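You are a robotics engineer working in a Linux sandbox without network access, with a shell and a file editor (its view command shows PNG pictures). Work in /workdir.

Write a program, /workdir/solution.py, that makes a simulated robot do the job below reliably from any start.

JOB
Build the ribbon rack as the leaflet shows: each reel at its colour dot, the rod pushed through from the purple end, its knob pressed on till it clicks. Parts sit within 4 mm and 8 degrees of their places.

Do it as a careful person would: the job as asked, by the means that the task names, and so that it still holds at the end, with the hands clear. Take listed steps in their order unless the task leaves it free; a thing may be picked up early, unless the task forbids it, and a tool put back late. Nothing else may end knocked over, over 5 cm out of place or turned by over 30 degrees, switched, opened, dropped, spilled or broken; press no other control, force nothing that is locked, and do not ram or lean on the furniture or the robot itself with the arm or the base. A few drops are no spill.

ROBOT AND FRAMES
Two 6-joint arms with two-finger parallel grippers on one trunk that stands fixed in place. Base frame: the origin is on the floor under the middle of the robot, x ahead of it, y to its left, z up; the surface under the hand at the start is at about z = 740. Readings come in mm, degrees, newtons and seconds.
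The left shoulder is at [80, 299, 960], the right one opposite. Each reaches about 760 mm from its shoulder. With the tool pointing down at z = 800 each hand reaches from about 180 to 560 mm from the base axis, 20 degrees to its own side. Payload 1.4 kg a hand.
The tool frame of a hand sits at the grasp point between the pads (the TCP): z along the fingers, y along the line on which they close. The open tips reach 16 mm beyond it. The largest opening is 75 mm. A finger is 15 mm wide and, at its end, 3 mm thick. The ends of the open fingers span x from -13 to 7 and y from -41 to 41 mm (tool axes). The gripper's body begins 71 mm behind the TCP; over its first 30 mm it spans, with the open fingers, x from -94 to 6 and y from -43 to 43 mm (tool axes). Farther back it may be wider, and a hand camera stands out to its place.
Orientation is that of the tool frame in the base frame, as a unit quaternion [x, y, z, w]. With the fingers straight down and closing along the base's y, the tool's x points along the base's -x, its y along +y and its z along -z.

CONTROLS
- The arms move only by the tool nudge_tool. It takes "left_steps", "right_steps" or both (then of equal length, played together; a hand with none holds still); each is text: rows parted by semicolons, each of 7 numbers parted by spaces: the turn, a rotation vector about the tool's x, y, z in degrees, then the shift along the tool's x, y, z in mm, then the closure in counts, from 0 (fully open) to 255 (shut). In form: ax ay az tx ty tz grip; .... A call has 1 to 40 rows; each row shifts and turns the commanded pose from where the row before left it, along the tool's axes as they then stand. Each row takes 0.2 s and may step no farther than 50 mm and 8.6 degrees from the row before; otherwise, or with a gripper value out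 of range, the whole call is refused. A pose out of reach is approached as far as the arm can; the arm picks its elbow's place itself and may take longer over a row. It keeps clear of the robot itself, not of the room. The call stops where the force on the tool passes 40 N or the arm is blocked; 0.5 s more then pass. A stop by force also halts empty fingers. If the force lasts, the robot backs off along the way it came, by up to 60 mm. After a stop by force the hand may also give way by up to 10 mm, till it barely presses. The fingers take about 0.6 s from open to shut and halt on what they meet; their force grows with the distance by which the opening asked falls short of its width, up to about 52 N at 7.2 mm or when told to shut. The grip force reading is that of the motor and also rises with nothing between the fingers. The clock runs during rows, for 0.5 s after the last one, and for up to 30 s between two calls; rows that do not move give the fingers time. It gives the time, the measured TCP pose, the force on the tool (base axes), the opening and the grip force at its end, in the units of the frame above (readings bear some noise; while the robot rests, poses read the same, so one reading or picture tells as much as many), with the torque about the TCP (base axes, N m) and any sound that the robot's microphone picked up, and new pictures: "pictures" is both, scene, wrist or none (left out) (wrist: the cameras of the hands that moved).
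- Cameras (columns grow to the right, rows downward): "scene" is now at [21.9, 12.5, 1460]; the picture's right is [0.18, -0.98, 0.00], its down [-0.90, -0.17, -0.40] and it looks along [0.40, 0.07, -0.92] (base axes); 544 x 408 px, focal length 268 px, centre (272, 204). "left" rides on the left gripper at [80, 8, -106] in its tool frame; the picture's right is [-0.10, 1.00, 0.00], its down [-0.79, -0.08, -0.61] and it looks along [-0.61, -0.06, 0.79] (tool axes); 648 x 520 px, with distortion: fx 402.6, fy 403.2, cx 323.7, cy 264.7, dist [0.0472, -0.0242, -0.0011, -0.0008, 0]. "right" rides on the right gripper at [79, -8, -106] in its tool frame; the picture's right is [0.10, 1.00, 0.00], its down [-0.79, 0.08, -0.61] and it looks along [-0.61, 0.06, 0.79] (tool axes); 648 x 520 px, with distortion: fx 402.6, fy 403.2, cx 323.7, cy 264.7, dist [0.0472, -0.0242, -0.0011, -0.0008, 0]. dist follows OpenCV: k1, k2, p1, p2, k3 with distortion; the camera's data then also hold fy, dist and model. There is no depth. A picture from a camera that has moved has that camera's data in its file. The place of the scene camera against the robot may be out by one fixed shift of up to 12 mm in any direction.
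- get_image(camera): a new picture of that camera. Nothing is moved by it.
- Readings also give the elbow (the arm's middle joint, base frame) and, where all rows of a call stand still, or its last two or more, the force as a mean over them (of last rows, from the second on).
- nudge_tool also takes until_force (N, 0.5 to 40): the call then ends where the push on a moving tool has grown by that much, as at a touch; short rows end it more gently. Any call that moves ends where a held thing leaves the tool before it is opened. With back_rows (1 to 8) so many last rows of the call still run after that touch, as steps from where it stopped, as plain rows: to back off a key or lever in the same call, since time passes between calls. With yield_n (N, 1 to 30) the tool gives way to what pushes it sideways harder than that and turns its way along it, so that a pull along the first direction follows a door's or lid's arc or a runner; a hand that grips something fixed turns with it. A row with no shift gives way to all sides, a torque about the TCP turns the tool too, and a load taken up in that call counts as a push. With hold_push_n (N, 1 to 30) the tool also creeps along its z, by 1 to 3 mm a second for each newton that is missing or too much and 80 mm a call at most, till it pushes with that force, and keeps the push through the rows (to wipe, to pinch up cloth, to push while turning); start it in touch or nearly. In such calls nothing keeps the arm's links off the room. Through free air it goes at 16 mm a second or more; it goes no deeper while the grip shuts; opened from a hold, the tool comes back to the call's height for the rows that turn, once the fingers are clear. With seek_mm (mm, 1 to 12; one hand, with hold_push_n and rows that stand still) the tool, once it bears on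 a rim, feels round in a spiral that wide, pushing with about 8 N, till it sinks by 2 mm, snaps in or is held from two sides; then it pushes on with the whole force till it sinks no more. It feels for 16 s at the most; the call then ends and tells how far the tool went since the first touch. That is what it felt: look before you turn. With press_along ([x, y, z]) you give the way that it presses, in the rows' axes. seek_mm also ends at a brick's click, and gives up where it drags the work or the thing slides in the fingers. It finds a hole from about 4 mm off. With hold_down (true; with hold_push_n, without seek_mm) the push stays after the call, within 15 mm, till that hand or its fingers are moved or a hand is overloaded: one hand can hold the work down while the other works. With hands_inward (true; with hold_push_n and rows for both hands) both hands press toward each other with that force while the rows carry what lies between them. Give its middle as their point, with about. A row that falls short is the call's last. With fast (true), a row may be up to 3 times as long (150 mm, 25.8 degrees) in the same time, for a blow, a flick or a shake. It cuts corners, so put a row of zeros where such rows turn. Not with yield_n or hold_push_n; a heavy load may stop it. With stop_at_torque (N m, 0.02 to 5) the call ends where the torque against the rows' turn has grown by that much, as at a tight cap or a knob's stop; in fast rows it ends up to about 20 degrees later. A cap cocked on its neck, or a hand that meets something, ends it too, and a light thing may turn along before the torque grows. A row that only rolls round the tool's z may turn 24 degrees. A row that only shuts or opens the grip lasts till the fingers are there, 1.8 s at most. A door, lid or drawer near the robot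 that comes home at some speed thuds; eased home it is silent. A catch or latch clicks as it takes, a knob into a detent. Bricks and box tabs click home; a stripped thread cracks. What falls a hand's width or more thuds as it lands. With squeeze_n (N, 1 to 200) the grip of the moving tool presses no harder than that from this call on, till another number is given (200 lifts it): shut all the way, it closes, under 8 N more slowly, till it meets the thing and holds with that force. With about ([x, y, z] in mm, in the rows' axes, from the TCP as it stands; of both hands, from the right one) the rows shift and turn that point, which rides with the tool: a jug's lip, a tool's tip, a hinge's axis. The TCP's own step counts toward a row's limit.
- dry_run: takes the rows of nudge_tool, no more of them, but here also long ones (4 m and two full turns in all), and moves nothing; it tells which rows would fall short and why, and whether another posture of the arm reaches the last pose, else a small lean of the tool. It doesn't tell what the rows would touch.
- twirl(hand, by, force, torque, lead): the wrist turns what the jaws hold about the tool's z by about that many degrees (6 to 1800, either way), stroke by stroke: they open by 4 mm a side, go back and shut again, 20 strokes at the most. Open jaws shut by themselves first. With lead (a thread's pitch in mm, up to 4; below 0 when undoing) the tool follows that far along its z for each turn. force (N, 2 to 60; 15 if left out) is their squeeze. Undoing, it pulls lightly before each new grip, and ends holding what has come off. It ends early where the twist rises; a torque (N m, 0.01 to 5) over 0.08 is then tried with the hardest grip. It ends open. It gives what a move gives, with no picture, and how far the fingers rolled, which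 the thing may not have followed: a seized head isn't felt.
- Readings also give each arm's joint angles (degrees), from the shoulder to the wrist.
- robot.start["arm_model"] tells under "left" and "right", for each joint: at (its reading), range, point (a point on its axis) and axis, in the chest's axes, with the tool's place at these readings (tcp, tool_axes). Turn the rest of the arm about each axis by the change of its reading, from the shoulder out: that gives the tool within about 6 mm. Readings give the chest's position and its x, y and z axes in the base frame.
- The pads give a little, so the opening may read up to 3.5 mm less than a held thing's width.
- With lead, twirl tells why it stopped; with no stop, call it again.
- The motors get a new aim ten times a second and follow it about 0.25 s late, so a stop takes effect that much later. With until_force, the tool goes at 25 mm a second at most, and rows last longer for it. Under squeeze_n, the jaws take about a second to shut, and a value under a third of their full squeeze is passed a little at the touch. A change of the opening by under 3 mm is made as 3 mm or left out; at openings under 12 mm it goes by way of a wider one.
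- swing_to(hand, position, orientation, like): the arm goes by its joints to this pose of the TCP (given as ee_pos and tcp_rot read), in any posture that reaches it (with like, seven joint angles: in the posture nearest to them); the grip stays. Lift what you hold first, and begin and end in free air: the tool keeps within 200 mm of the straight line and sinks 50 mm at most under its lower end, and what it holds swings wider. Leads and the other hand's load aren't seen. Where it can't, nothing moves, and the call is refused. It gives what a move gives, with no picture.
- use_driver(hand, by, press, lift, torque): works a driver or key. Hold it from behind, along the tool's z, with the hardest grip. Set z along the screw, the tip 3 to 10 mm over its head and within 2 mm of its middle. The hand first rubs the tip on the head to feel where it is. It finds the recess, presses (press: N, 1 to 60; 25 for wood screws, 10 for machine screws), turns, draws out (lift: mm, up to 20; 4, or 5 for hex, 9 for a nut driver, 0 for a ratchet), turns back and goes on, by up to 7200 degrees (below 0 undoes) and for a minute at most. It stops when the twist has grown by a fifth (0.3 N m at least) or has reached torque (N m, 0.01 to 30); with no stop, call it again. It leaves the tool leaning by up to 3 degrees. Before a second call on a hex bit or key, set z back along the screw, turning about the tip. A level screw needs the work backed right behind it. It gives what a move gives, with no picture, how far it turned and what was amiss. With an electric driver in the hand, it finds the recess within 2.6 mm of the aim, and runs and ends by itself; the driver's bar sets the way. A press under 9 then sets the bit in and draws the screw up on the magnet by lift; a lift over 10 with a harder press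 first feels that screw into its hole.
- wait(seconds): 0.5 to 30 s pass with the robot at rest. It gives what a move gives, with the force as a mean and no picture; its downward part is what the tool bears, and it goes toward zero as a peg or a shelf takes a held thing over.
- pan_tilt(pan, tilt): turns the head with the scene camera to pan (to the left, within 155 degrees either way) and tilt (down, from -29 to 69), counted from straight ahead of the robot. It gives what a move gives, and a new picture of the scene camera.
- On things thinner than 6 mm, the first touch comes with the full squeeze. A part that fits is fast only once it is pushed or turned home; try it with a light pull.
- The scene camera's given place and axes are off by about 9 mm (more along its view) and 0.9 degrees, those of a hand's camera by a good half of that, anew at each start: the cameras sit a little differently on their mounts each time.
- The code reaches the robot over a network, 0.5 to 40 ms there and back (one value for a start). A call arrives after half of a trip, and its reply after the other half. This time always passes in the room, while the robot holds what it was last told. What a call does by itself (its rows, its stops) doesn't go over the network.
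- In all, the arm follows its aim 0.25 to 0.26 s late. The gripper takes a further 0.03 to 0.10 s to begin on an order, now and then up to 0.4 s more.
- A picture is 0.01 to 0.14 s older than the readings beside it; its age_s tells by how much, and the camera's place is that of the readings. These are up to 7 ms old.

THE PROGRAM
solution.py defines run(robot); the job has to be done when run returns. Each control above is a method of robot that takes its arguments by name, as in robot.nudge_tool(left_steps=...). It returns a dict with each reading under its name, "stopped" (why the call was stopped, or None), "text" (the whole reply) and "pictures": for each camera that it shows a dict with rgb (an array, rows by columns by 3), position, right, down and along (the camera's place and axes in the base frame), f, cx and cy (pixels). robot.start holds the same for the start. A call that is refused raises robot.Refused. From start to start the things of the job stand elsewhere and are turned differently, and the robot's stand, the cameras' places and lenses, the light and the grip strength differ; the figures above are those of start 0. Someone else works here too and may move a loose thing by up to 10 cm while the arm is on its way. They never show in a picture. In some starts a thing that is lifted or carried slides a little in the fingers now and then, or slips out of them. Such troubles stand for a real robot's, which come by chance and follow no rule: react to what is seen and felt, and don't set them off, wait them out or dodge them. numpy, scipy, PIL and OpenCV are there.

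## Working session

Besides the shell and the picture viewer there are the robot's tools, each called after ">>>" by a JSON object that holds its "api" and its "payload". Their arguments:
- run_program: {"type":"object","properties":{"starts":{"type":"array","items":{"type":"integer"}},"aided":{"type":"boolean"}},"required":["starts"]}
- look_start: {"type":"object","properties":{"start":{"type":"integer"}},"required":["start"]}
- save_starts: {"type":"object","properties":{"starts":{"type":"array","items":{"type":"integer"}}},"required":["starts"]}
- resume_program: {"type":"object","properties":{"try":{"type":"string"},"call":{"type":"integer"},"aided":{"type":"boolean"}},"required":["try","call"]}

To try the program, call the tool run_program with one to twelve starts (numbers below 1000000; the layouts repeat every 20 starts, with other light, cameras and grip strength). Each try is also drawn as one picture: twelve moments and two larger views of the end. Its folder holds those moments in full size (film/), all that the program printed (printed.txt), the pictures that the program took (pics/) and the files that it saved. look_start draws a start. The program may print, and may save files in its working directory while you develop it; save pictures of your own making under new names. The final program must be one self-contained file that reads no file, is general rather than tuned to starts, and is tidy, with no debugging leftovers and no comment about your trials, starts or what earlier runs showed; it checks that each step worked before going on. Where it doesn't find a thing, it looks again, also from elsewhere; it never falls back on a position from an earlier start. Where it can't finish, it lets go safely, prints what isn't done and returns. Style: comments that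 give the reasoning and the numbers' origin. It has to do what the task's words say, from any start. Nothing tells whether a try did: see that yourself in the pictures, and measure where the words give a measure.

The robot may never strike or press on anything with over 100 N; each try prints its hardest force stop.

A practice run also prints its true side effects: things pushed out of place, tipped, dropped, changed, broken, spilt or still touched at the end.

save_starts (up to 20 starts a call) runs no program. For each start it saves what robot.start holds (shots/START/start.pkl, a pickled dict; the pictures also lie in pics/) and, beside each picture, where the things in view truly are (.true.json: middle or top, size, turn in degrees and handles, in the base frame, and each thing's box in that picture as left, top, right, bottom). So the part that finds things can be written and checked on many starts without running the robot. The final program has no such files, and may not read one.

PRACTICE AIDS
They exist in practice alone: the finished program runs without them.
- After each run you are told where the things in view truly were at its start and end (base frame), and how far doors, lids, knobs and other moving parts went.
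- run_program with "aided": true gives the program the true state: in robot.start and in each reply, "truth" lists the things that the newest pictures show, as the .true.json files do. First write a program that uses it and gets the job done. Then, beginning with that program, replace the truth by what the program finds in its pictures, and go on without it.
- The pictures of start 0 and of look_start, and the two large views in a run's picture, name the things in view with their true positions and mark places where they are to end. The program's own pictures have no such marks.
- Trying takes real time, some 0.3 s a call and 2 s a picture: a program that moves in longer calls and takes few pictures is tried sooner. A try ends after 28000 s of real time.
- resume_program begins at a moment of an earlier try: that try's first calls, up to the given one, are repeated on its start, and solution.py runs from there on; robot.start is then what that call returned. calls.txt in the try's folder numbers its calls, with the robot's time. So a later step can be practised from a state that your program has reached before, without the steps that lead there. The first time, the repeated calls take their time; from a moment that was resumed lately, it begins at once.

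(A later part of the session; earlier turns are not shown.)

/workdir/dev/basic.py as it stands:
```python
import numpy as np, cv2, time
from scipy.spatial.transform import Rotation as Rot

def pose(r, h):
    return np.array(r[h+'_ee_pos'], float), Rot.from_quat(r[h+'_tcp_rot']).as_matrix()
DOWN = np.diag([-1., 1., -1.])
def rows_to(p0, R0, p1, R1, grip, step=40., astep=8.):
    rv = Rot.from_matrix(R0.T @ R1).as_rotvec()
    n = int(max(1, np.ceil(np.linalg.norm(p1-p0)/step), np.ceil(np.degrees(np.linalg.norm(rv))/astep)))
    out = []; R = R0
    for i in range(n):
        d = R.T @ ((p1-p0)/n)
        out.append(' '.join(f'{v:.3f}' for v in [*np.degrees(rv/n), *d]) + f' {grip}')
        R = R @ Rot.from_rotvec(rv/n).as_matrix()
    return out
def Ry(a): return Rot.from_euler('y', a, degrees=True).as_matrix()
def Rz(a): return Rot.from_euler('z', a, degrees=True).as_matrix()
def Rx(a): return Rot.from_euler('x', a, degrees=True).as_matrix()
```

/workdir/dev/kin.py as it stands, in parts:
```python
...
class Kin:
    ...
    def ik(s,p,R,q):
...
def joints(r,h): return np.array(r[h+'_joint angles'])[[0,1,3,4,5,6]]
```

```bash
cd /workdir && cat > dev/vis.py <<'EOF'
import numpy as np, cv2
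from scipy.spatial.transform import Rotation as Rot

def frame(R=None, p=(0,0,0)):
    T=np.eye(4)
    if R is not None: T[:3,:3]=R
    T[:3,3]=p
    return T
def inv(T): return frame(T[:3,:3].T, -T[:3,:3].T@T[:3,3])
def apply(T,P): return np.asarray(P,float)@T[:3,:3].T+T[:3,3]
def turn(v): return Rot.from_rotvec(np.radians(v)).as_matrix()
def angles(R): return np.degrees(Rot.from_matrix(R[:3,:3]).as_rotvec())
def unit(v):
    v=np.asarray(v,float); return v/np.maximum(np.linalg.norm(v,axis=-1,keepdims=True),1e-9)
def six(T): return np.r_[T[:3,3],angles(T)]

class View:
    def __init__(s,pic):
        s.rgb=np.asarray(pic['rgb'],np.float32)
        s.f=np.array([pic['f'],pic.get('fy',pic['f'])]); s.c=np.array([pic['cx'],pic['cy']])
        s.dist=np.array(pic.get('dist',np.zeros(5)),float)
        R=Rot.from_matrix(np.array([pic['right'],pic['down'],pic['along']]).T).as_matrix()
        s.T=frame(R,pic['position'])
    def project(s,P):
        z=np.maximum(P[...,2],1.); x=np.clip(P[...,0]/z,-1.5,1.5); y=np.clip(P[...,1]/z,-1.5,1.5)
        k1,k2,p1,p2,k3=s.dist; r=x*x+y*y; g=1+r*(k1+r*(k2+r*k3))
        return np.stack([x*g+2*p1*x*y+p2*(r+2*x*x), y*g+p1*(r+2*y*y)+2*p2*x*y],-1)*s.f+s.c
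    def rays(s,uv):
        K=np.array([[s.f[0],0,s.c[0]],[0,s.f[1],s.c[1]],[0,0,1]])
        n=cv2.undistortPoints(np.asarray(uv,float).reshape(-1,1,2),K,s.dist)[:,0]
        return unit(np.c_[n,np.ones(len(n))])
    def sample(s,uv):
        uv=np.asarray(uv,np.float32); sh=uv.shape[:-1]; uv=uv.reshape(sh[0],-1,2)
        return cv2.remap(s.rgb,uv[...,0],uv[...,1],cv2.INTER_LINEAR,borderMode=cv2.BORDER_REPLICATE).reshape(*sh,3)

def warmth(c): return np.log((c[...,0]+8)/(c[...,1]+8))
def yellowness(c): return np.log((c[...,1]+8)/(c[...,2]+8))
def light(c): return np.log(c.mean(-1)+8)
def ramp(x,a,b): return np.clip((x-a)/(b-a),0,1)
TESTS={
 'wood': lambda i,o: ramp(warmth(i)+.5*yellowness(i)-warmth(o)-.5*yellowness(o),.04,.2),
 'slot': lambda i,o: ramp(light(o)-light(i),.03,.25)*ramp(warmth(i)+yellowness(i),.3,.5),
 'dot': lambda i,o: ramp(np.hypot(warmth(i)-warmth(o),yellowness(i)-yellowness(o)),.1,.25)*ramp(light(i)-light(o),-1.2,-.9),
 'dark': lambda i,o: ramp(light(o)-light(i),.05,.3),
 'any': lambda i,o: np.ones(i.shape[:-1]),
}
def find_edges(view,uv,n,kind,reach):
    s=np.arange(-reach-3,reach+3.01,.5); t=np.c_[-n[:,1],n[:,0]]
    pr=np.mean([view.sample(uv[:,None]+s[None,:,None]*n[:,None]+k*t[:,None]) for k in (-2,-1,0,1,2)],0)
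    g=np.linalg.norm(pr[:,2:]-pr[:,:-2],axis=-1)[:,4:-4]      # one more on either side
    m=g.shape[1]-2
    inner=(pr[:,0:m]+pr[:,2:m+2])/2; outer=(pr[:,10:m+10]+pr[:,12:m+12])/2
    a,b,c=g[:,:-2],g[:,1:-1],g[:,2:]
    ok=np.zeros_like(b)
    for k in set(kind): ok[kind==k]=TESTS[k](inner[kind==k],outer[kind==k])
    off=s[6:-6]
    score=(b>=a)*(b>c)*ok*np.sqrt(ramp(b/(inner+outer).mean(-1),.015,.15))*(1-.5*(off/reach)**2)
    j=score.argmax(1); i=np.arange(len(j)); a,b,c=a[i,j],b[i,j],c[i,j]
    d=off[j]+.25*(a-c)/np.minimum(a-2*b+c,-1e-6)*(score[i,j]>0)
    h,w=view.rgb.shape[:2]
    inside=(uv[:,0]>4)&(uv[:,0]<w-5)&(uv[:,1]>4)&(uv[:,1]<h-5)
    return d,score[i,j]*inside,inside

def line(a,b,out,kind,step=3.,trim=1.):
    a,b=np.array(a,float),np.array(b,float); L=np.linalg.norm(b-a); t=(b-a)/L
    n=max(1,int(round((L-2*trim)/step))); s=trim+(np.arange(n)+.5)*(L-2*trim)/n
    return a+s[:,None]*t,np.tile(t,(n,1)),np.tile(np.array(out,float),(n,1)),np.full(n,kind,'U8')
def circle(c,u,v,r,kind,n=16,sign=1):
    a=(np.arange(n)+.5)*2*np.pi/n; o=np.outer(np.cos(a),u)+np.outer(np.sin(a),v)
    return np.array(c)+r*o,np.outer(-np.sin(a),u)+np.outer(np.cos(a),v),sign*o,np.full(n,kind,'U8')
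def join(parts): return tuple(np.concatenate(x) for x in zip(*parts))

X,Y,Z=np.eye(3)
SLOTS=[(80.75,13),(46.65,6.8),(15.55,6.8),(-15.55,6.8),(-46.65,6.8),(-80.75,13)]
G=dict(h=18.,dotx=-33.6,dotr=7.,sx0=-11.5,sx1=19.5)
def base_model(eye,T=None):
    parts=[]
    cs=np.array([[44,100,0],[44,-100,0],[-44,-100,0],[-44,100,0.]])
    for i in range(4):
        a,b=cs[i],cs[(i+1)%4]; out=unit(a+b)
        if (eye-a)@out>0: parts.append(line(a-G['h']*Z,b-G['h']*Z,out-Z,'wood',5))
        else: parts.append(line(a,b,out,'wood',5))
    for y,w in SLOTS:
        for s in (1,-1): parts.append(line([G['sx0'],y+s*w/2,0],[G['sx1'],y+s*w/2,0],s*Y,'slot'))
        parts.append(line([G['sx1'],y-w/2,0],[G['sx1'],y+w/2,0],X,'slot',2))
        parts.append(line([G['sx0'],y-w/2,0],[G['sx0'],y+w/2,0],-X,'slot',2))
    for k in range(-2,3): parts.append(circle([G['dotx'],31.1*k,0],X,Y,G['dotr'],'dot'))
    return join(parts)

def measure(view,C,model,reach):
    """C: object in camera frame"""
    P,t,o,kind=model(inv(C)[:3,3])
    Pc=apply(C,P); uv=view.project(Pc)
    d=view.project(apply(C,P+.2*t))-uv
    n=unit(np.c_[d[:,1],-d[:,0]])
    n*=np.sign(np.sum(n*(view.project(apply(C,P+.2*o))-uv),1)+1e-9)[:,None]
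    off,w,inside=find_edges(view,uv,n,kind,reach)
    w=w*(Pc[:,2]>20)
    return P,uv+off[:,None]*n,n,w,inside,kind

def fit(T,shots,model,sigma,reaches=(14,10,6,4,3,2),prior=None):
    """shots: list of (view, camera pose in the common frame)"""
    prior=T if prior is None else prior; sigma=np.array(sigma,float)
    for reach in reaches:
        ms=[measure(v,inv(C)@T,model,reach) for v,C in shots]
        for it in range(4):
            def res(T): return np.concatenate([np.sum((v.project(apply(inv(C)@T,m[0]))-m[1])*m[2],1) for (v,C),m in zip(shots,ms)])
            r=res(T); w0=np.concatenate([m[3] for m in ms])
            J=np.array([(res(T@frame(turn(e[3:]),e[:3]))-r)/.01 for e in np.eye(6)*.01]).T
            c=max(.5,reach/(2+it))
            w=w0/(1+(r/c)**2)**2/(1+reach/4)**2
            H=J.T@(J*w[:,None])+np.diag(sigma**-2)
            d=-np.linalg.solve(H,J.T@(w*r)+six(inv(prior)@T)/sigma**2)
            T=T@frame(turn(d[3:]),d[:3])
    r=res(T); good=(np.abs(r)<1.)&(w0>.15); seen=np.concatenate([m[4] for m in ms])
    return T,dict(n=int(good.sum()),share=good.sum()/max(1,seen.sum()),rms=np.sqrt(np.mean(r[good]**2)) if good.any() else 9,sd=np.sqrt(np.diag(np.linalg.inv(H))),ms=ms,r=r,good=good)

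def draw(view,C,model,info=None,sc=2,img=None,col=(0,255,255)):
    if img is None: img=cv2.resize(view.rgb[...,::-1].astype(np.uint8),None,fx=sc,fy=sc,interpolation=cv2.INTER_CUBIC)
    P=model(inv(C)[:3,3])[0]; uv=view.project(apply(C,P))
    for i,p in enumerate(uv):
        c=col if info is None or i>=len(info) else ((0,255,0) if info[i] else (255,0,255))
        cv2.circle(img,tuple(np.round(((p+.5)*sc-.5)*16).astype(int)),20,c,-1,cv2.LINE_AA,4)
    return img

def dots(view):
    a,b=warmth(view.rgb),yellowness(view.rgb)
    out={}
    for name,m in dict(red=(a>.65)&(b<.35)&(view.rgb[...,0]>120),green=(a<-.3)&(b>.15),blue=(b<-.35)&(a<-.02),purple=(b<-.35)&(a>.2)).items():
        n,lab,st,cen=cv2.connectedComponentsWithStats(cv2.morphologyEx(m.astype(np.uint8),cv2.MORPH_OPEN,np.ones((3,3))))
        out[name]=[(cen[i],st[i,4]) for i in range(1,n) if st[i,4]>100]
    return out
def base_guess(view,T0):
    """shift T0 so that the dots match (dev)"""
    ds=dots(view); C=inv(view.T)@T0; A=[];B=[]
    for name,k in dict(red=2,green=0,blue=-1,purple=-2).items():
        P=np.array([G['dotx'],31.1*k,0]); uv=view.project(apply(C,P))
        c=[d for d in ds[name] if np.linalg.norm(d[0]-uv)<90]
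        if c: A.append(P);B.append(min(c,key=lambda d:np.linalg.norm(d[0]-uv)-d[1]/30)[0])
    if len(A)<2: return T0
    from scipy.optimize import least_squares
    f=lambda x: np.r_[(view.project(apply(C@frame(turn(x[3:]),x[:3]),A))-B).ravel(),x/[15,15,15,2,2,3]]
    x=least_squares(f,np.zeros(6),loss='soft_l1').x
    return T0@frame(turn(x[3:]),x[:3])
EOF
cat > dev/t3.py <<'EOF'
import pickle,sys,time; sys.path.insert(0,'dev')
from kin import *; from basic import pose; from vis import *
np.set_printoptions(suppress=True,linewidth=200,precision=2)
st=pickle.load(open('shots/0/start.pkl','rb')); K=Kin(st,'right')
log=pickle.load(open('runs/004_start0/log.pkl','rb'))
B=frame(None,[309,35,766]); T=None; out=[]
for tag,h,p,R,r in log:
    if not r['pictures']: out.append((tag,joints(r,h),None,None)); continue
    v=View(r['pictures']['right'])
    t0=time.time()
    T,info=fit(base_guess(v,B),[(v,v.T)],base_model,[20,20,20,5,5,5])
    if not out:
        cv2.imwrite('pics/a.png',draw(v,inv(v.T)@T,base_model,info['good'])[::-1,::-1]); print(time.time()-t0,info['sd'])
    tool=frame(pose(r,h)[1],pose(r,h)[0])
    true=B@inv(T)@tool
    out.append((tag,joints(r,h),tool,true))
pickle.dump(out,open('dev/j.pkl','wb'))
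for tag,q,tool,true in out[1:]:
    j,qc=tag
    if true is not None: print(j,'%.1f %.1f'%(qc[j],q[j]),q-qc,'true-read',K.ik(true[:3,3],true[:3,:3],q)-q,true[:3,3]-tool[:3,3])
EOF
python3 dev/t3.py
```

```text
0.47928690910339355 [0.09 0.09 0.22 0.2  0.39 0.08]
0 46.4 46.8 [ 0.45 -0.2  -0.79  0.21  0.27  0.38] true-read [-0.86 -2.16  3.5  -0.01  0.27  0.23] [ -3.25 -13.35   3.  ]
0 45.4 45.9 [ 0.55 -0.2  -0.09  0.31  0.27  0.28] true-read [-0.84 -2.09  3.25 -0.02  0.3   0.24] [ -3.04 -12.59   3.55]
0 44.4 44.7 [ 0.35 -0.2  -0.09  0.01  0.27  0.18] true-read [-0.84 -2.15  3.38  0.02  0.23  0.31] [ -3.62 -12.56   3.31]
0 43.4 43.8 [ 0.45 -0.2  -0.19  0.21  0.27  0.18] true-read [-0.94 -1.84  2.9   0.21  0.07  0.18] [ -3.09 -12.07   3.73]
0 42.4 42.7 [ 0.35 -0.   -0.79  0.51  0.27  0.08] true-read [-0.84 -2.15  3.28 -0.02  0.18  0.29] [ -3.9  -12.44   3.86]
0 43.4 43.2 [-0.15 -0.   -0.69  0.41  0.27  0.08] true-read [-1.19 -2.1   3.3  -0.    0.23  0.24] [ -1.93 -13.94   3.71]
0 44.4 44.2 [-0.15 -0.   -0.69  0.41  0.27  0.08] true-read [-1.28 -1.76  2.89  0.45  0.16  0.27] [ -1.5  -14.06   3.62]
0 45.4 45.2 [-0.15 -0.   -0.39  0.41  0.27  0.08] true-read [-1.25 -2.12  3.34 -0.01  0.2   0.25] [ -1.34 -14.23   3.68]
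0 46.4 46.2 [-0.15  0.1   0.01 -0.29  0.17 -0.02] true-read [-1.22 -2.36  3.61 -0.14  0.36  0.32] [ -1.4  -14.52   3.43]
0 44.4 44.8 [ 0.45 -0.   -0.09  0.11  0.17 -0.02] true-read [-0.83 -2.09  3.38 -0.01  0.36  0.32] [ -3.61 -12.53   3.4 ]
1 53.3 53.0 [ 0.25 -0.3  -0.09  0.21  0.17 -0.02] true-read [-0.94 -2.01  3.07  0.13  0.22  0.41] [ -3.14 -12.35   4.07]
1 52.3 52.9 [ 0.15  0.6  -0.19  0.21  0.17 -0.02] true-read [-0.95 -1.88  3.08  0.16  0.2   0.28] [ -2.95 -12.71   3.74]
1 51.3 52.6 [ 0.15  1.3  -0.29  0.11  0.17 -0.02] true-read [-0.97 -1.79  3.05  0.26  0.23  0.2 ] [ -3.12 -12.71   3.21]
1 50.3 51.9 [ 0.15  1.6  -0.69  0.51  0.17 -0.02] true-read [-0.98 -1.74  2.88  0.3   0.28  0.29] [ -2.91 -12.98   2.84]
1 49.3 50.8 [ 0.25  1.5  -0.79  0.51  0.27 -0.02] true-read [-1.02 -1.85  3.07  0.22  0.16  0.35] [ -3.02 -13.12   3.05]
1 50.3 50.9 [ 0.05  0.6  -0.69  0.21  0.17 -0.02] true-read [-0.94 -1.71  2.62  0.58  0.1   0.24] [ -3.05 -12.63   3.56]
1 51.3 51.4 [ 0.15  0.1  -0.79  0.51  0.17 -0.02] true-read [-0.99 -1.98  2.96  0.33  0.18  0.2 ] [ -2.95 -12.75   4.09]
1 52.3 52.0 [ 0.15 -0.3  -0.79  0.31  0.17 -0.02] true-read [-1.04 -1.98  2.99  0.18  0.16  0.18] [ -2.09 -13.13   4.18]
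1 53.3 52.8 [ 0.05 -0.5  -0.69  0.21  0.17 -0.12] true-read [-0.93 -1.92  2.81  0.4   0.18  0.29] [ -2.71 -12.17   4.6 ]
1 51.3 52.3 [-0.05  1.   -0.09 -0.09  0.17 -0.12] true-read [-0.9  -1.77  3.07  0.18  0.14  0.31] [ -3.45 -12.56   2.89]
2 64.9 64.4 [-0.05  0.7  -0.49  0.61  0.17 -0.12] true-read [-0.87 -2.08  3.17  0.05  0.24  0.36] [ -3.06 -12.3    4.24]
2 63.9 64.2 [ 0.15  0.6   0.31  0.01  0.17 -0.12] true-read [-1.07 -1.98  3.17  0.11  0.3   0.44] [ -2.72 -13.21   3.63]
2 62.9 63.0 [ 0.05  0.6   0.11  0.21  0.17 -0.12] true-read [-0.99 -1.74  2.95  0.22  0.15  0.3 ] [ -2.71 -12.95   3.28]
2 61.9 61.8 [ 0.15  0.6  -0.09  0.31  0.17 -0.02] true-read [-1.18 -1.54  2.51  0.69 -0.    0.1 ] [ -2.15 -13.41   3.04]
2 60.9 60.9 [ 0.25  0.5   0.01  0.21  0.17 -0.02] true-read [-1.21 -1.91  3.24  0.23  0.24  0.17] [ -2.33 -14.3    3.09]
2 61.9 61.7 [ 0.15  0.5  -0.19 -0.09  0.17 -0.02] true-read [-1.16 -1.74  2.9   0.24  0.08  0.14] [ -2.34 -13.54   3.02]
2 62.9 62.1 [ 0.05  0.6  -0.79  0.01  0.17 -0.12] true-read [-1.06 -1.77  2.88  0.34  0.09  0.23] [ -2.3  -12.87   3.3 ]
2 63.9 63.6 [ 0.15  0.6  -0.29 -0.29  0.17 -0.02] true-read [-1.1  -2.03  3.12  0.09  0.21  0.3 ] [ -2.2  -13.56   3.8 ]
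2 64.9 64.8 [ 0.15  0.5  -0.09 -0.29  0.17 -0.02] true-read [-1.06 -2.03  3.27 -0.08  0.29  0.33] [ -2.2  -13.07   3.48]
2 62.9 63.7 [ 0.15  0.5   0.81 -0.19  0.17 -0.12] true-read [-1.08 -2.08  3.38 -0.03  0.25  0.36] [ -2.78 -13.45   3.17]
3 75.0 75.3 [ 0.25  0.5  -0.09  0.31  0.07 -0.02] true-read [-1.18 -2.05  3.15 -0.01  0.27  0.28] [ -1.8  -13.34   3.86]
3 74.0 74.4 [ 0.15  0.5   0.01  0.41  0.07 -0.12] true-read [-1.09 -2.16  3.37 -0.08  0.3   0.42] [ -2.42 -13.     3.95]
3 73.0 73.4 [ 0.05  0.5   0.01  0.41  0.17 -0.12] true-read [-0.96 -2.07  3.26  0.08  0.19  0.35] [ -2.94 -13.05   3.51]
3 72.0 72.5 [ 0.05  0.5   0.01  0.51  0.17 -0.02] true-read [-1.07 -1.8   2.78  0.47  0.08  0.15] [ -2.83 -13.46   3.5 ]
3 71.0 71.3 [ 0.05  0.5   0.01  0.31  0.17 -0.02] true-read [-1.04 -1.87  3.    0.23  0.08  0.23] [ -2.79 -13.25   3.11]
3 72.0 72.1 [ 0.05  0.5  -0.19  0.11  0.17 -0.02] true-read [-1.1  -1.72  2.73  0.4  -0.    0.13] [ -2.33 -13.22   3.12]
3 73.0 72.9 [-0.05  0.5  -0.19 -0.09  0.17 -0.12] true-read [-0.96 -1.67  2.62  0.45  0.12  0.22] [ -2.97 -12.71   3.28]
3 74.0 73.7 [ 0.05  0.5  -0.19 -0.29  0.07 -0.12] true-read [-1.01 -1.91  2.93  0.19  0.24  0.24] [ -2.67 -12.59   3.57]
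3 75.0 74.5 [ 0.05  0.5  -0.09 -0.49  0.07 -0.12] true-read [-1.   -2.    3.02  0.08  0.31  0.33] [ -2.55 -12.56   3.85]
3 73.0 73.3 [ 0.05  0.4  -0.09  0.31  0.17 -0.02] true-read [-0.98 -1.81  2.87  0.35  0.17  0.22] [ -2.95 -13.05   3.84]
4 85.0 85.0 [ 0.05  0.5  -0.09 -0.09 -0.03 -0.12] true-read [-1.05 -1.77  2.67  0.5   0.15  0.29] [ -2.48 -12.75   3.87]
4 84.0 84.3 [ 0.15  0.4  -0.09  0.01  0.27 -0.02] true-read [-1.16 -1.69  2.68  0.46  0.13  0.11] [ -1.86 -13.82   3.48]
4 83.0 83.6 [ 0.05  0.4  -0.09  0.01  0.57 -0.02] true-read [-1.06 -1.82  2.95  0.2   0.19  0.18] [ -2.2  -13.29   3.35]
4 82.0 82.7 [ 0.15  0.4  -0.09  0.01  0.67 -0.02] true-read [-1.13 -1.82  2.93  0.3   0.24  0.31] [ -1.93 -13.6    3.23]
4 81.0 81.7 [ 0.05  0.4  -0.39  0.11  0.67 -0.02] true-read [-1.15 -1.78  3.02  0.33  0.02  0.08] [ -2.4  -13.69   3.19]
4 82.0 81.8 [ 0.05  0.4  -0.29  0.11 -0.23 -0.02] true-read [-1.05 -1.81  2.97  0.34  0.14  0.27] [ -2.67 -13.04   3.31]
4 83.0 82.6 [ 0.05  0.4  -0.29  0.11 -0.43 -0.02] true-read [-1.08 -1.66  2.59  0.56  0.07  0.13] [ -2.28 -13.01   3.51]
4 84.0 83.4 [ 0.05  0.4   0.11 -0.29 -0.63 -0.02] true-read [-1.05 -1.7   2.72  0.48  0.19  0.28] [ -2.73 -12.9    3.29]
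4 85.0 84.2 [ 0.05  0.4   0.11 -0.19 -0.83 -0.02] true-read [-1.02 -1.75  2.82  0.34  0.12  0.27] [ -2.67 -12.65   3.66]
4 83.0 83.4 [ 0.25  0.4   0.11  0.01  0.37 -0.02] true-read [-1.19 -1.71  2.74  0.36  0.24  0.25] [ -1.61 -13.56   3.39]
5 45.9 45.8 [ 0.15  0.4   0.21 -0.29  0.27 -0.12] true-read [-1.12 -1.92  3.09  0.23  0.18  0.26] [ -2.42 -13.51   3.13]
5 44.9 45.5 [0.05 0.4  0.11 0.01 0.17 0.58] true-read [-1.01 -1.92  3.07  0.12  0.26  0.37] [ -2.78 -12.8    3.33]
5 43.9 44.3 [0.15 0.4  0.01 0.01 0.27 0.38] true-read [-1.13 -1.78  2.82  0.41  0.14  0.29] [ -2.23 -13.31   3.64]
5 42.9 43.4 [0.15 0.4  0.01 0.11 0.27 0.48] true-read [-1.18 -1.8   2.77  0.43  0.12  0.28] [ -2.18 -13.5    3.68]
5 41.9 42.4 [ 0.25  0.4  -0.09  0.11  0.27  0.48] true-read [-1.35 -1.73  2.84  0.36  0.05  0.16] [ -1.28 -13.96   3.35]
5 42.9 42.6 [ 0.05  0.4  -0.59  0.21  0.17 -0.32] true-read [-1.17 -1.85  3.05  0.2   0.11  0.05] [ -2.   -13.51   3.34]
5 43.9 43.2 [ 0.05  0.4  -0.39  0.21  0.17 -0.72] true-read [-1.03 -1.79  2.84  0.28  0.25  0.21] [ -2.24 -13.14   3.39]
5 44.9 44.4 [ 0.15  0.4  -0.39  0.01  0.17 -0.52] true-read [-1.13 -1.83  2.9   0.32  0.06  0.19] [ -2.18 -13.45   3.27]
5 45.9 45.6 [ 0.15  0.4  -0.39  0.01  0.17 -0.32] true-read [-1.12 -1.97  3.16  0.11  0.09  0.25] [ -2.49 -13.21   3.31]
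5 43.9 44.3 [ 0.05  0.4  -0.39  0.01  0.17  0.38] true-read [-1.01 -1.75  2.71  0.47  0.19  0.24] [ -2.32 -12.97   3.72]
```

View /workdir/pics/a.png

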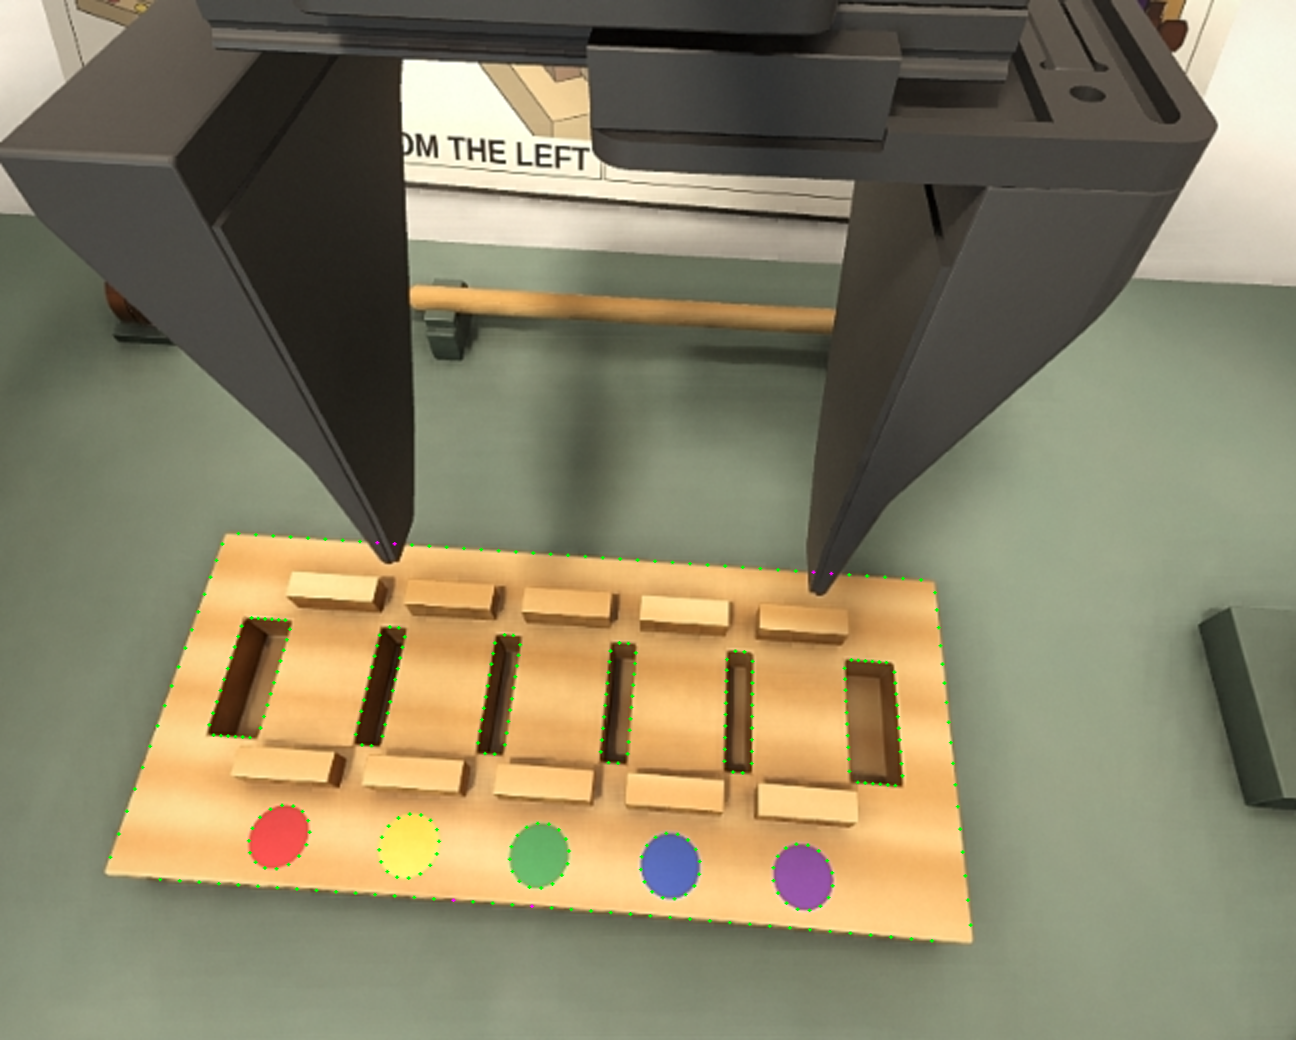

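```bash
cd /workdir && cat dev/basic.py dev/kin.py > solution.py && cat >> solution.py <<'EOF'
import pickle
def run(robot):
    r = robot.start
    log=[]
    cmd={h:pose(r,h) for h in ('left','right')}
    def go(h, p, R, pics='wrist', grip=0, tag=''):
        nonlocal r
        p0, R0 = cmd[h]
        p=np.array(p,float)
        r = robot.nudge_tool(**{h+'_steps': ';'.join(rows_to(p0, R0, p, R, grip))}, pictures=pics)
        cmd[h]=(p,R)
        if 'out of reach' in r['text'] or r['stopped']:
            print(len(log), r['stopped'], [l for l in r['text'].split('\n') if 'reach' in l]); cmd[h]=pose(r,h)
        log.append((tag,h,p,R,dict(r)))
    def O(yaw,tilt): return Rz(yaw)@Ry(-tilt)@DOWN
    go('right',[300,-170,860],O(-30,0))
    go('right',[315,-150,835],O(-65,10))
    go('right',[300,-280,860],O(30,0))
    go('right',[328,-280,830],O(85,15))
    go('right',[328,-290,800],O(88,25))
    go('right',[440,-60,850],O(70,0))
    go('right',[443,-90,800],O(70,15))
    go('right',[420,60,830],O(20,15))
    go('right',[330,-60,880],O(0,0))
    go('left',[330,260,880],O(30,0))
    go('left',[343,260,835],O(75,5))
    go('left',[440,190,830],O(60,10))
    go('left',[440,190,795],O(70,15))
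    go('left',[440,110,795],O(0,15))
    go('left',[330,200,880],O(-30,0))
    go('left',[310,130,850],O(-85,10))
    for g in (0,128,255):
        go('right',[315,10,800],O(0,0),grip=g,pics='none')
        go('right',[315,10,800],O(0,0),grip=g)
        go('left',[310,130,850],O(-85,10))
    go('left',[330,140,820],O(-85,25))
    go('left',[280,120,840],O(-50,15))
    for g in (64,128,192,255): 
        go('left',[330,200,880],O(0,0),grip=g,pics='none'); go('left',[330,200,880],O(0,0),grip=g)
    pickle.dump(log,open('log.pkl','wb'))
EOF
```

```text
(no output)
```

>>> {"api": "run_program", "payload": {"starts": [0]}}

```text
start 0: the program ran to its end; ended at 43 s after 35 calls; force stops 0; side effects: none; picture: runs/005_start0/film.png
truly, at the start (base frame, mm): rack divider middle [228.0, -170.0, 777.0], turned -90.0 degrees; end plate middle [228.0, -220.0, 777.0], turned -90.0 degrees; rack divider middle [228.0, -270.0, 777.0], turned -90.0 degrees; rack divider middle [328.0, -170.0, 777.0], turned -90.0 degrees; rack divider middle [328.0, -220.0, 777.0], turned -90.0 degrees; end plate middle [328.0, -270.0, 777.0], turned -90.0 degrees; ribbon reel middle [238.0, 265.0, 776.0], turned 179.0 degrees; ribbon reel middle [343.0, 265.0, 776.0], turned 178.0 degrees; ribbon reel middle [238.0, 315.0, 776.0], turned 179.0 degrees; ribbon reel middle [343.0, 315.0, 776.0], turned 178.0 degrees; ribbon reel middle [238.0, 215.0, 776.0], turned 178.0 degrees; rack rod middle [443.0, 7.0, 766.0], turned 0.0 degrees; end knob middle [443.0, 193.0, 759.0], turned -93.0 degrees; rack base middle [309.0, 35.0, 761.0], turned -90.0 degrees; ribbon project board middle [323.0, 20.0, 753.0], turned -90.0 degrees; leaflet middle [614.0, 42.0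, 873.0], turned -92.0 degrees
truly, at the end (base frame, mm): rack divider middle [228.0, -170.0, 777.0], turned -90.0 degrees; end plate middle [228.0, -220.0, 777.0], turned -90.0 degrees; rack divider middle [228.0, -270.0, 777.0], turned -90.0 degrees; rack divider middle [328.0, -170.0, 777.0], turned -90.0 degrees; rack divider middle [328.0, -220.0, 777.0], turned -90.0 degrees; end plate middle [328.0, -270.0, 777.0], turned -90.0 degrees; ribbon reel middle [238.0, 265.0, 776.0], turned 180.0 degrees; ribbon reel middle [343.0, 265.0, 776.0], turned 180.0 degrees; ribbon reel middle [238.0, 315.0, 776.0], turned 180.0 degrees; ribbon reel middle [343.0, 315.0, 776.0], turned 180.0 degrees; ribbon reel middle [238.0, 215.0, 776.0], turned 180.0 degrees; rack rod middle [443.0, 7.0, 766.0], turned 0.0 degrees; end knob middle [443.0, 193.0, 759.0], turned -91.0 degrees; ribbon project board middle [323.0, 20.0, 753.0], turned -90.0 degrees; rack base middle [309.0, 35.0, 761.0], turned -90.0 degrees; leaflet middle [614.0, 42.0, 873.0], turned -92.0 degrees
16 None ['right hand out of reach, approached as far as the arm can: row 3 (row 3: the arm would meet the other arm; short by 32.0 mm and 0.0 degrees)']
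17 None ['right hand out of reach, approached as far as the arm can: row 1 (row 1: the arm would meet the other arm; short by 38.0 mm and 0.0 degrees)']
19 None ['right hand out of reach, approached as far as the arm can: row 1 (row 1: the arm would meet the other arm; short by 35.0 mm and 0.0 degrees)']
20 None ['right hand out of reach, approached as far as the arm can: row 1 (row 1: the arm would meet the other arm; short by 34.0 mm and 0.0 degrees)']
22 None ['right hand out of reach, approached as far as the arm can: row 1 (row 1: the arm would meet the other arm; short by 34.0 mm and 0.0 degrees)']
23 None ['right hand out of reach, approached as far as the arm can: row 1 (row 1: the arm would meet the other arm; short by 33.0 mm and 1.0 degrees)']
```

```bash
cd /workdir && ls runs/005_start0/pics/*.png | xargs -n1 basename | tr '\n' ' '; python3 - <<'EOF'
import pickle,cv2,numpy as np
log=pickle.load(open('runs/005_start0/log.pkl','rb'))
ims=[]
for i in [1,3,4,6,10,12,13,18,25]:
    h=log[i][1]; im=log[i][4]['pictures'][h]['rgb'][::-1,::-1,::-1].copy()
    cv2.putText(im,str(i),(3,20),0,0.7,(255,0,255),2); ims.append(im)
cv2.imwrite('pics/a.png',np.vstack([np.hstack(ims[i:i+3]) for i in (0,3,6)]))
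EOF
```

```text
000_left.png 000_right.png 000_scene.png 001_right.png 002_right.png 003_right.png 005_right.png 006_right.png 007_right.png 009_right.png 010_right.png 011_right.png 012_left.png 014_left.png 015_left.png 016_left.png 017_left.png 019_left.png 020_left.png 022_right.png 024_left.png 026_right.png 027_left.png 029_right.png 030_left.png 032_left.png 033_left.png 035_left.png 038_left.png 040_left.png 042_left.png 
```

View /workdir/pics/a.png

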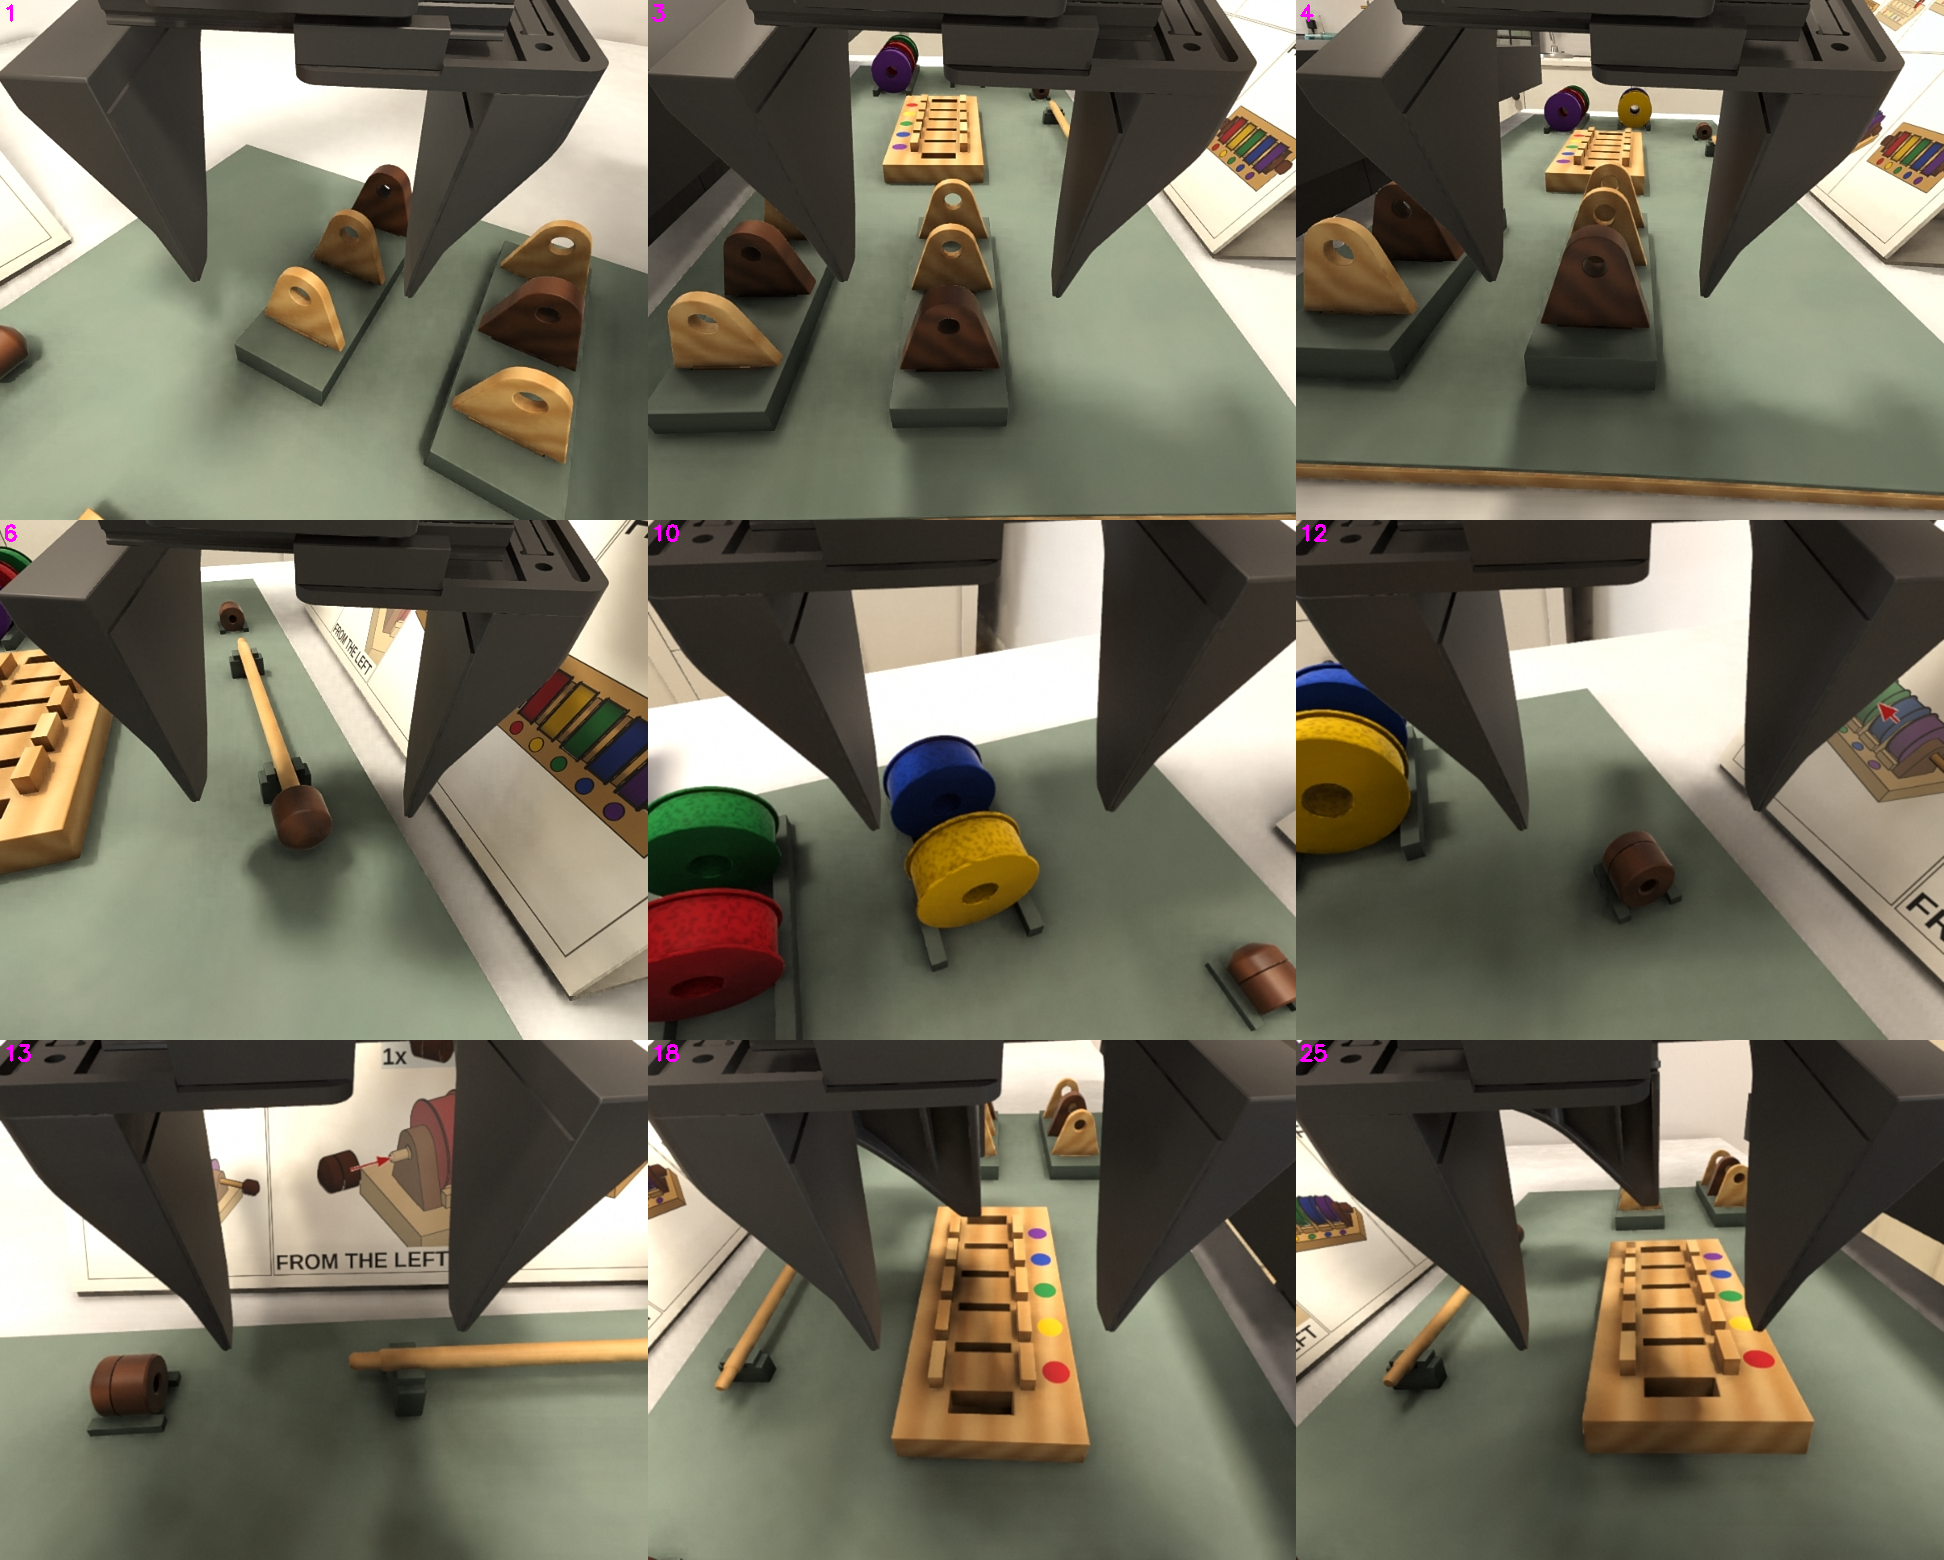

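```bash
cd /workdir && python3 - <<'EOF'
import pickle,cv2,numpy as np
log=pickle.load(open('runs/005_start0/log.pkl','rb'))
print([(i,l[1],l[4][l[1]+'_gripper_width']) for i,l in enumerate(log) if i>15 and l[4]['pictures']])
ims=[]
for i in [14,30,34,8,20,23]:
    h=log[i][1]; im=log[i][4]['pictures'][h]['rgb'][::-1,::-1,::-1].copy()
    im=(255*(im/255.)**.6).astype(np.uint8)[:340]
    cv2.putText(im,str(i),(3,20),0,0.7,(255,0,255),2); ims.append(im)
cv2.imwrite('pics/a.png',np.vstack([np.hstack(ims[i:i+3]) for i in (0,3)]))
EOF
```

```text
[(17, 'right', 75.0), (18, 'left', 75.0), (20, 'right', 37.0), (21, 'left', 75.0), (23, 'right', 0.0), (24, 'left', 75.0), (25, 'left', 75.0), (26, 'left', 75.0), (28, 'left', 56.1), (30, 'left', 37.0), (32, 'left', 18.9), (34, 'left', 0.0)]
```

View /workdir/pics/a.png

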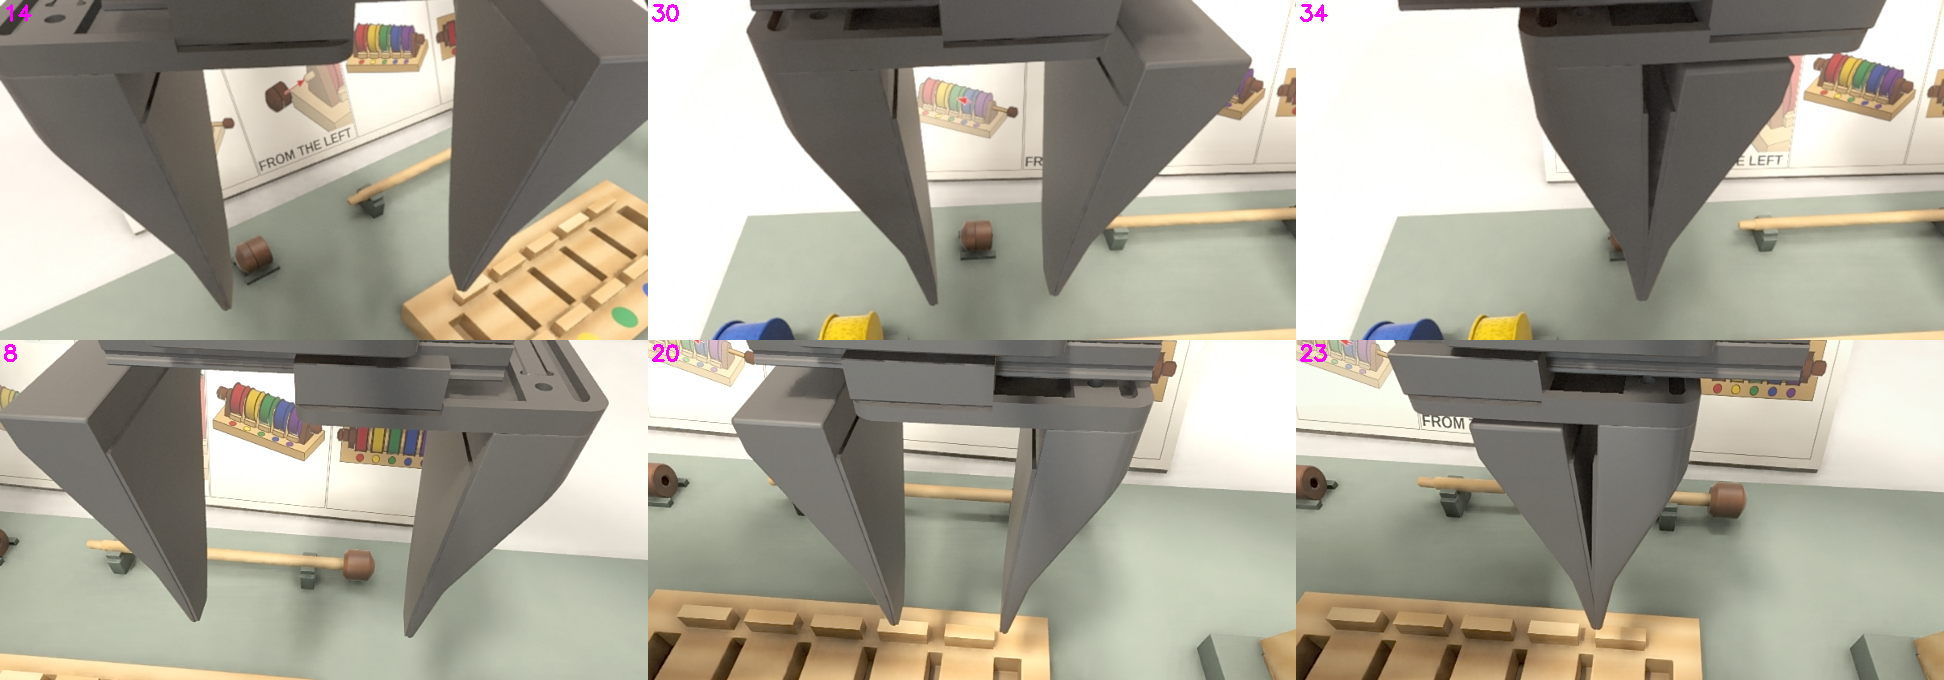

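```bash
cd /workdir && cat > dev/t4.py <<'EOF'
import pickle,sys,time; sys.path.insert(0,'dev')
from basic import pose; from vis import *
np.set_printoptions(suppress=True,linewidth=200,precision=2)
ims=[]
for s in range(20):
    st=pickle.load(open(f'shots/{s}/start.pkl','rb'))
    for h in ('left','right'):
        v=View(st['pictures'][h]); p,R=pose(st,h); C=inv(frame(R,p))@v.T
        if s<6: print(s,h,C[:3,3],C[:3,2],v.f,v.c,v.dist,st[h+'_gripper_width'])
        if s<5:
            yy,zz=np.meshgrid(np.arange(70,-70,-.2),np.arange(-40,25,.2))
            uv=v.project(apply(inv(C),np.stack([np.full_like(yy,6.5),yy,zz],-1)))
            im=v.sample(uv)[...,::-1]; im=(255*(im/255.)**.6).astype(np.uint8)
            for y in (-37.5,37.5): cv2.line(im,(int((70-y)*5),0),(int((70-y)*5),400),(0,0,255))
            for z in (-20,0,16): cv2.line(im,(0,int((z+40)*5)),(700,int((z+40)*5)),(0,0,255))
            ims.append(im)
cv2.imwrite('pics/a.png',np.vstack([np.hstack(ims[i:i+2]) for i in range(0,8,2)]))
EOF
python3 dev/t4.py
```

```text
0 left [  80.6     7.69 -106.7 ] [-0.61 -0.06  0.79] [402.6 403.2] [323.7 264.7] [ 0.05 -0.02 -0.   -0.    0.  ] 75.0
0 right [  78.71   -7.2  -105.4 ] [-0.61  0.06  0.79] [402.6 403.2] [323.7 264.7] [ 0.05 -0.02 -0.   -0.    0.  ] 75.0
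1 left [  79.02    8.84 -106.82] [-0.61 -0.06  0.79] [402.6 403.2] [323.7 264.7] [ 0.05 -0.02 -0.   -0.    0.  ] 75.0
1 right [  79.79   -8.38 -105.74] [-0.61  0.06  0.79] [402.6 403.2] [323.7 264.7] [ 0.05 -0.02 -0.   -0.    0.  ] 75.0
2 left [  80.2     8.16 -106.63] [-0.61 -0.06  0.79] [402.6 403.2] [323.7 264.7] [ 0.05 -0.02 -0.   -0.    0.  ] 75.0
2 right [  79.39   -7.85 -105.84] [-0.61  0.06  0.79] [402.6 403.2] [323.7 264.7] [ 0.05 -0.02 -0.   -0.    0.  ] 75.0
3 left [  79.01    8.65 -106.52] [-0.61 -0.06  0.79] [402.6 403.2] [323.7 264.7] [ 0.05 -0.02 -0.   -0.    0.  ] 75.0
3 right [  79.41   -8.   -105.62] [-0.61  0.06  0.79] [402.6 403.2] [323.7 264.7] [ 0.05 -0.02 -0.   -0.    0.  ] 75.0
4 left [  80.86    7.36 -107.03] [-0.61 -0.06  0.79] [402.6 403.2] [323.7 264.7] [ 0.05 -0.02 -0.   -0.    0.  ] 74.9
4 right [  78.82   -7.45 -105.71] [-0.61  0.06  0.79] [402.6 403.2] [323.7 264.7] [ 0.05 -0.02 -0.   -0.    0.  ] 74.9
5 left [  80.27    7.33 -107.  ] [-0.61 -0.06  0.79] [402.6 403.2] [323.7 264.7] [ 0.05 -0.02 -0.   -0.    0.  ] 75.1
5 right [  79.5    -7.31 -105.85] [-0.61  0.06  0.79] [402.6 403.2] [323.7 264.7] [ 0.05 -0.02 -0.   -0.    0.  ] 75.1
```

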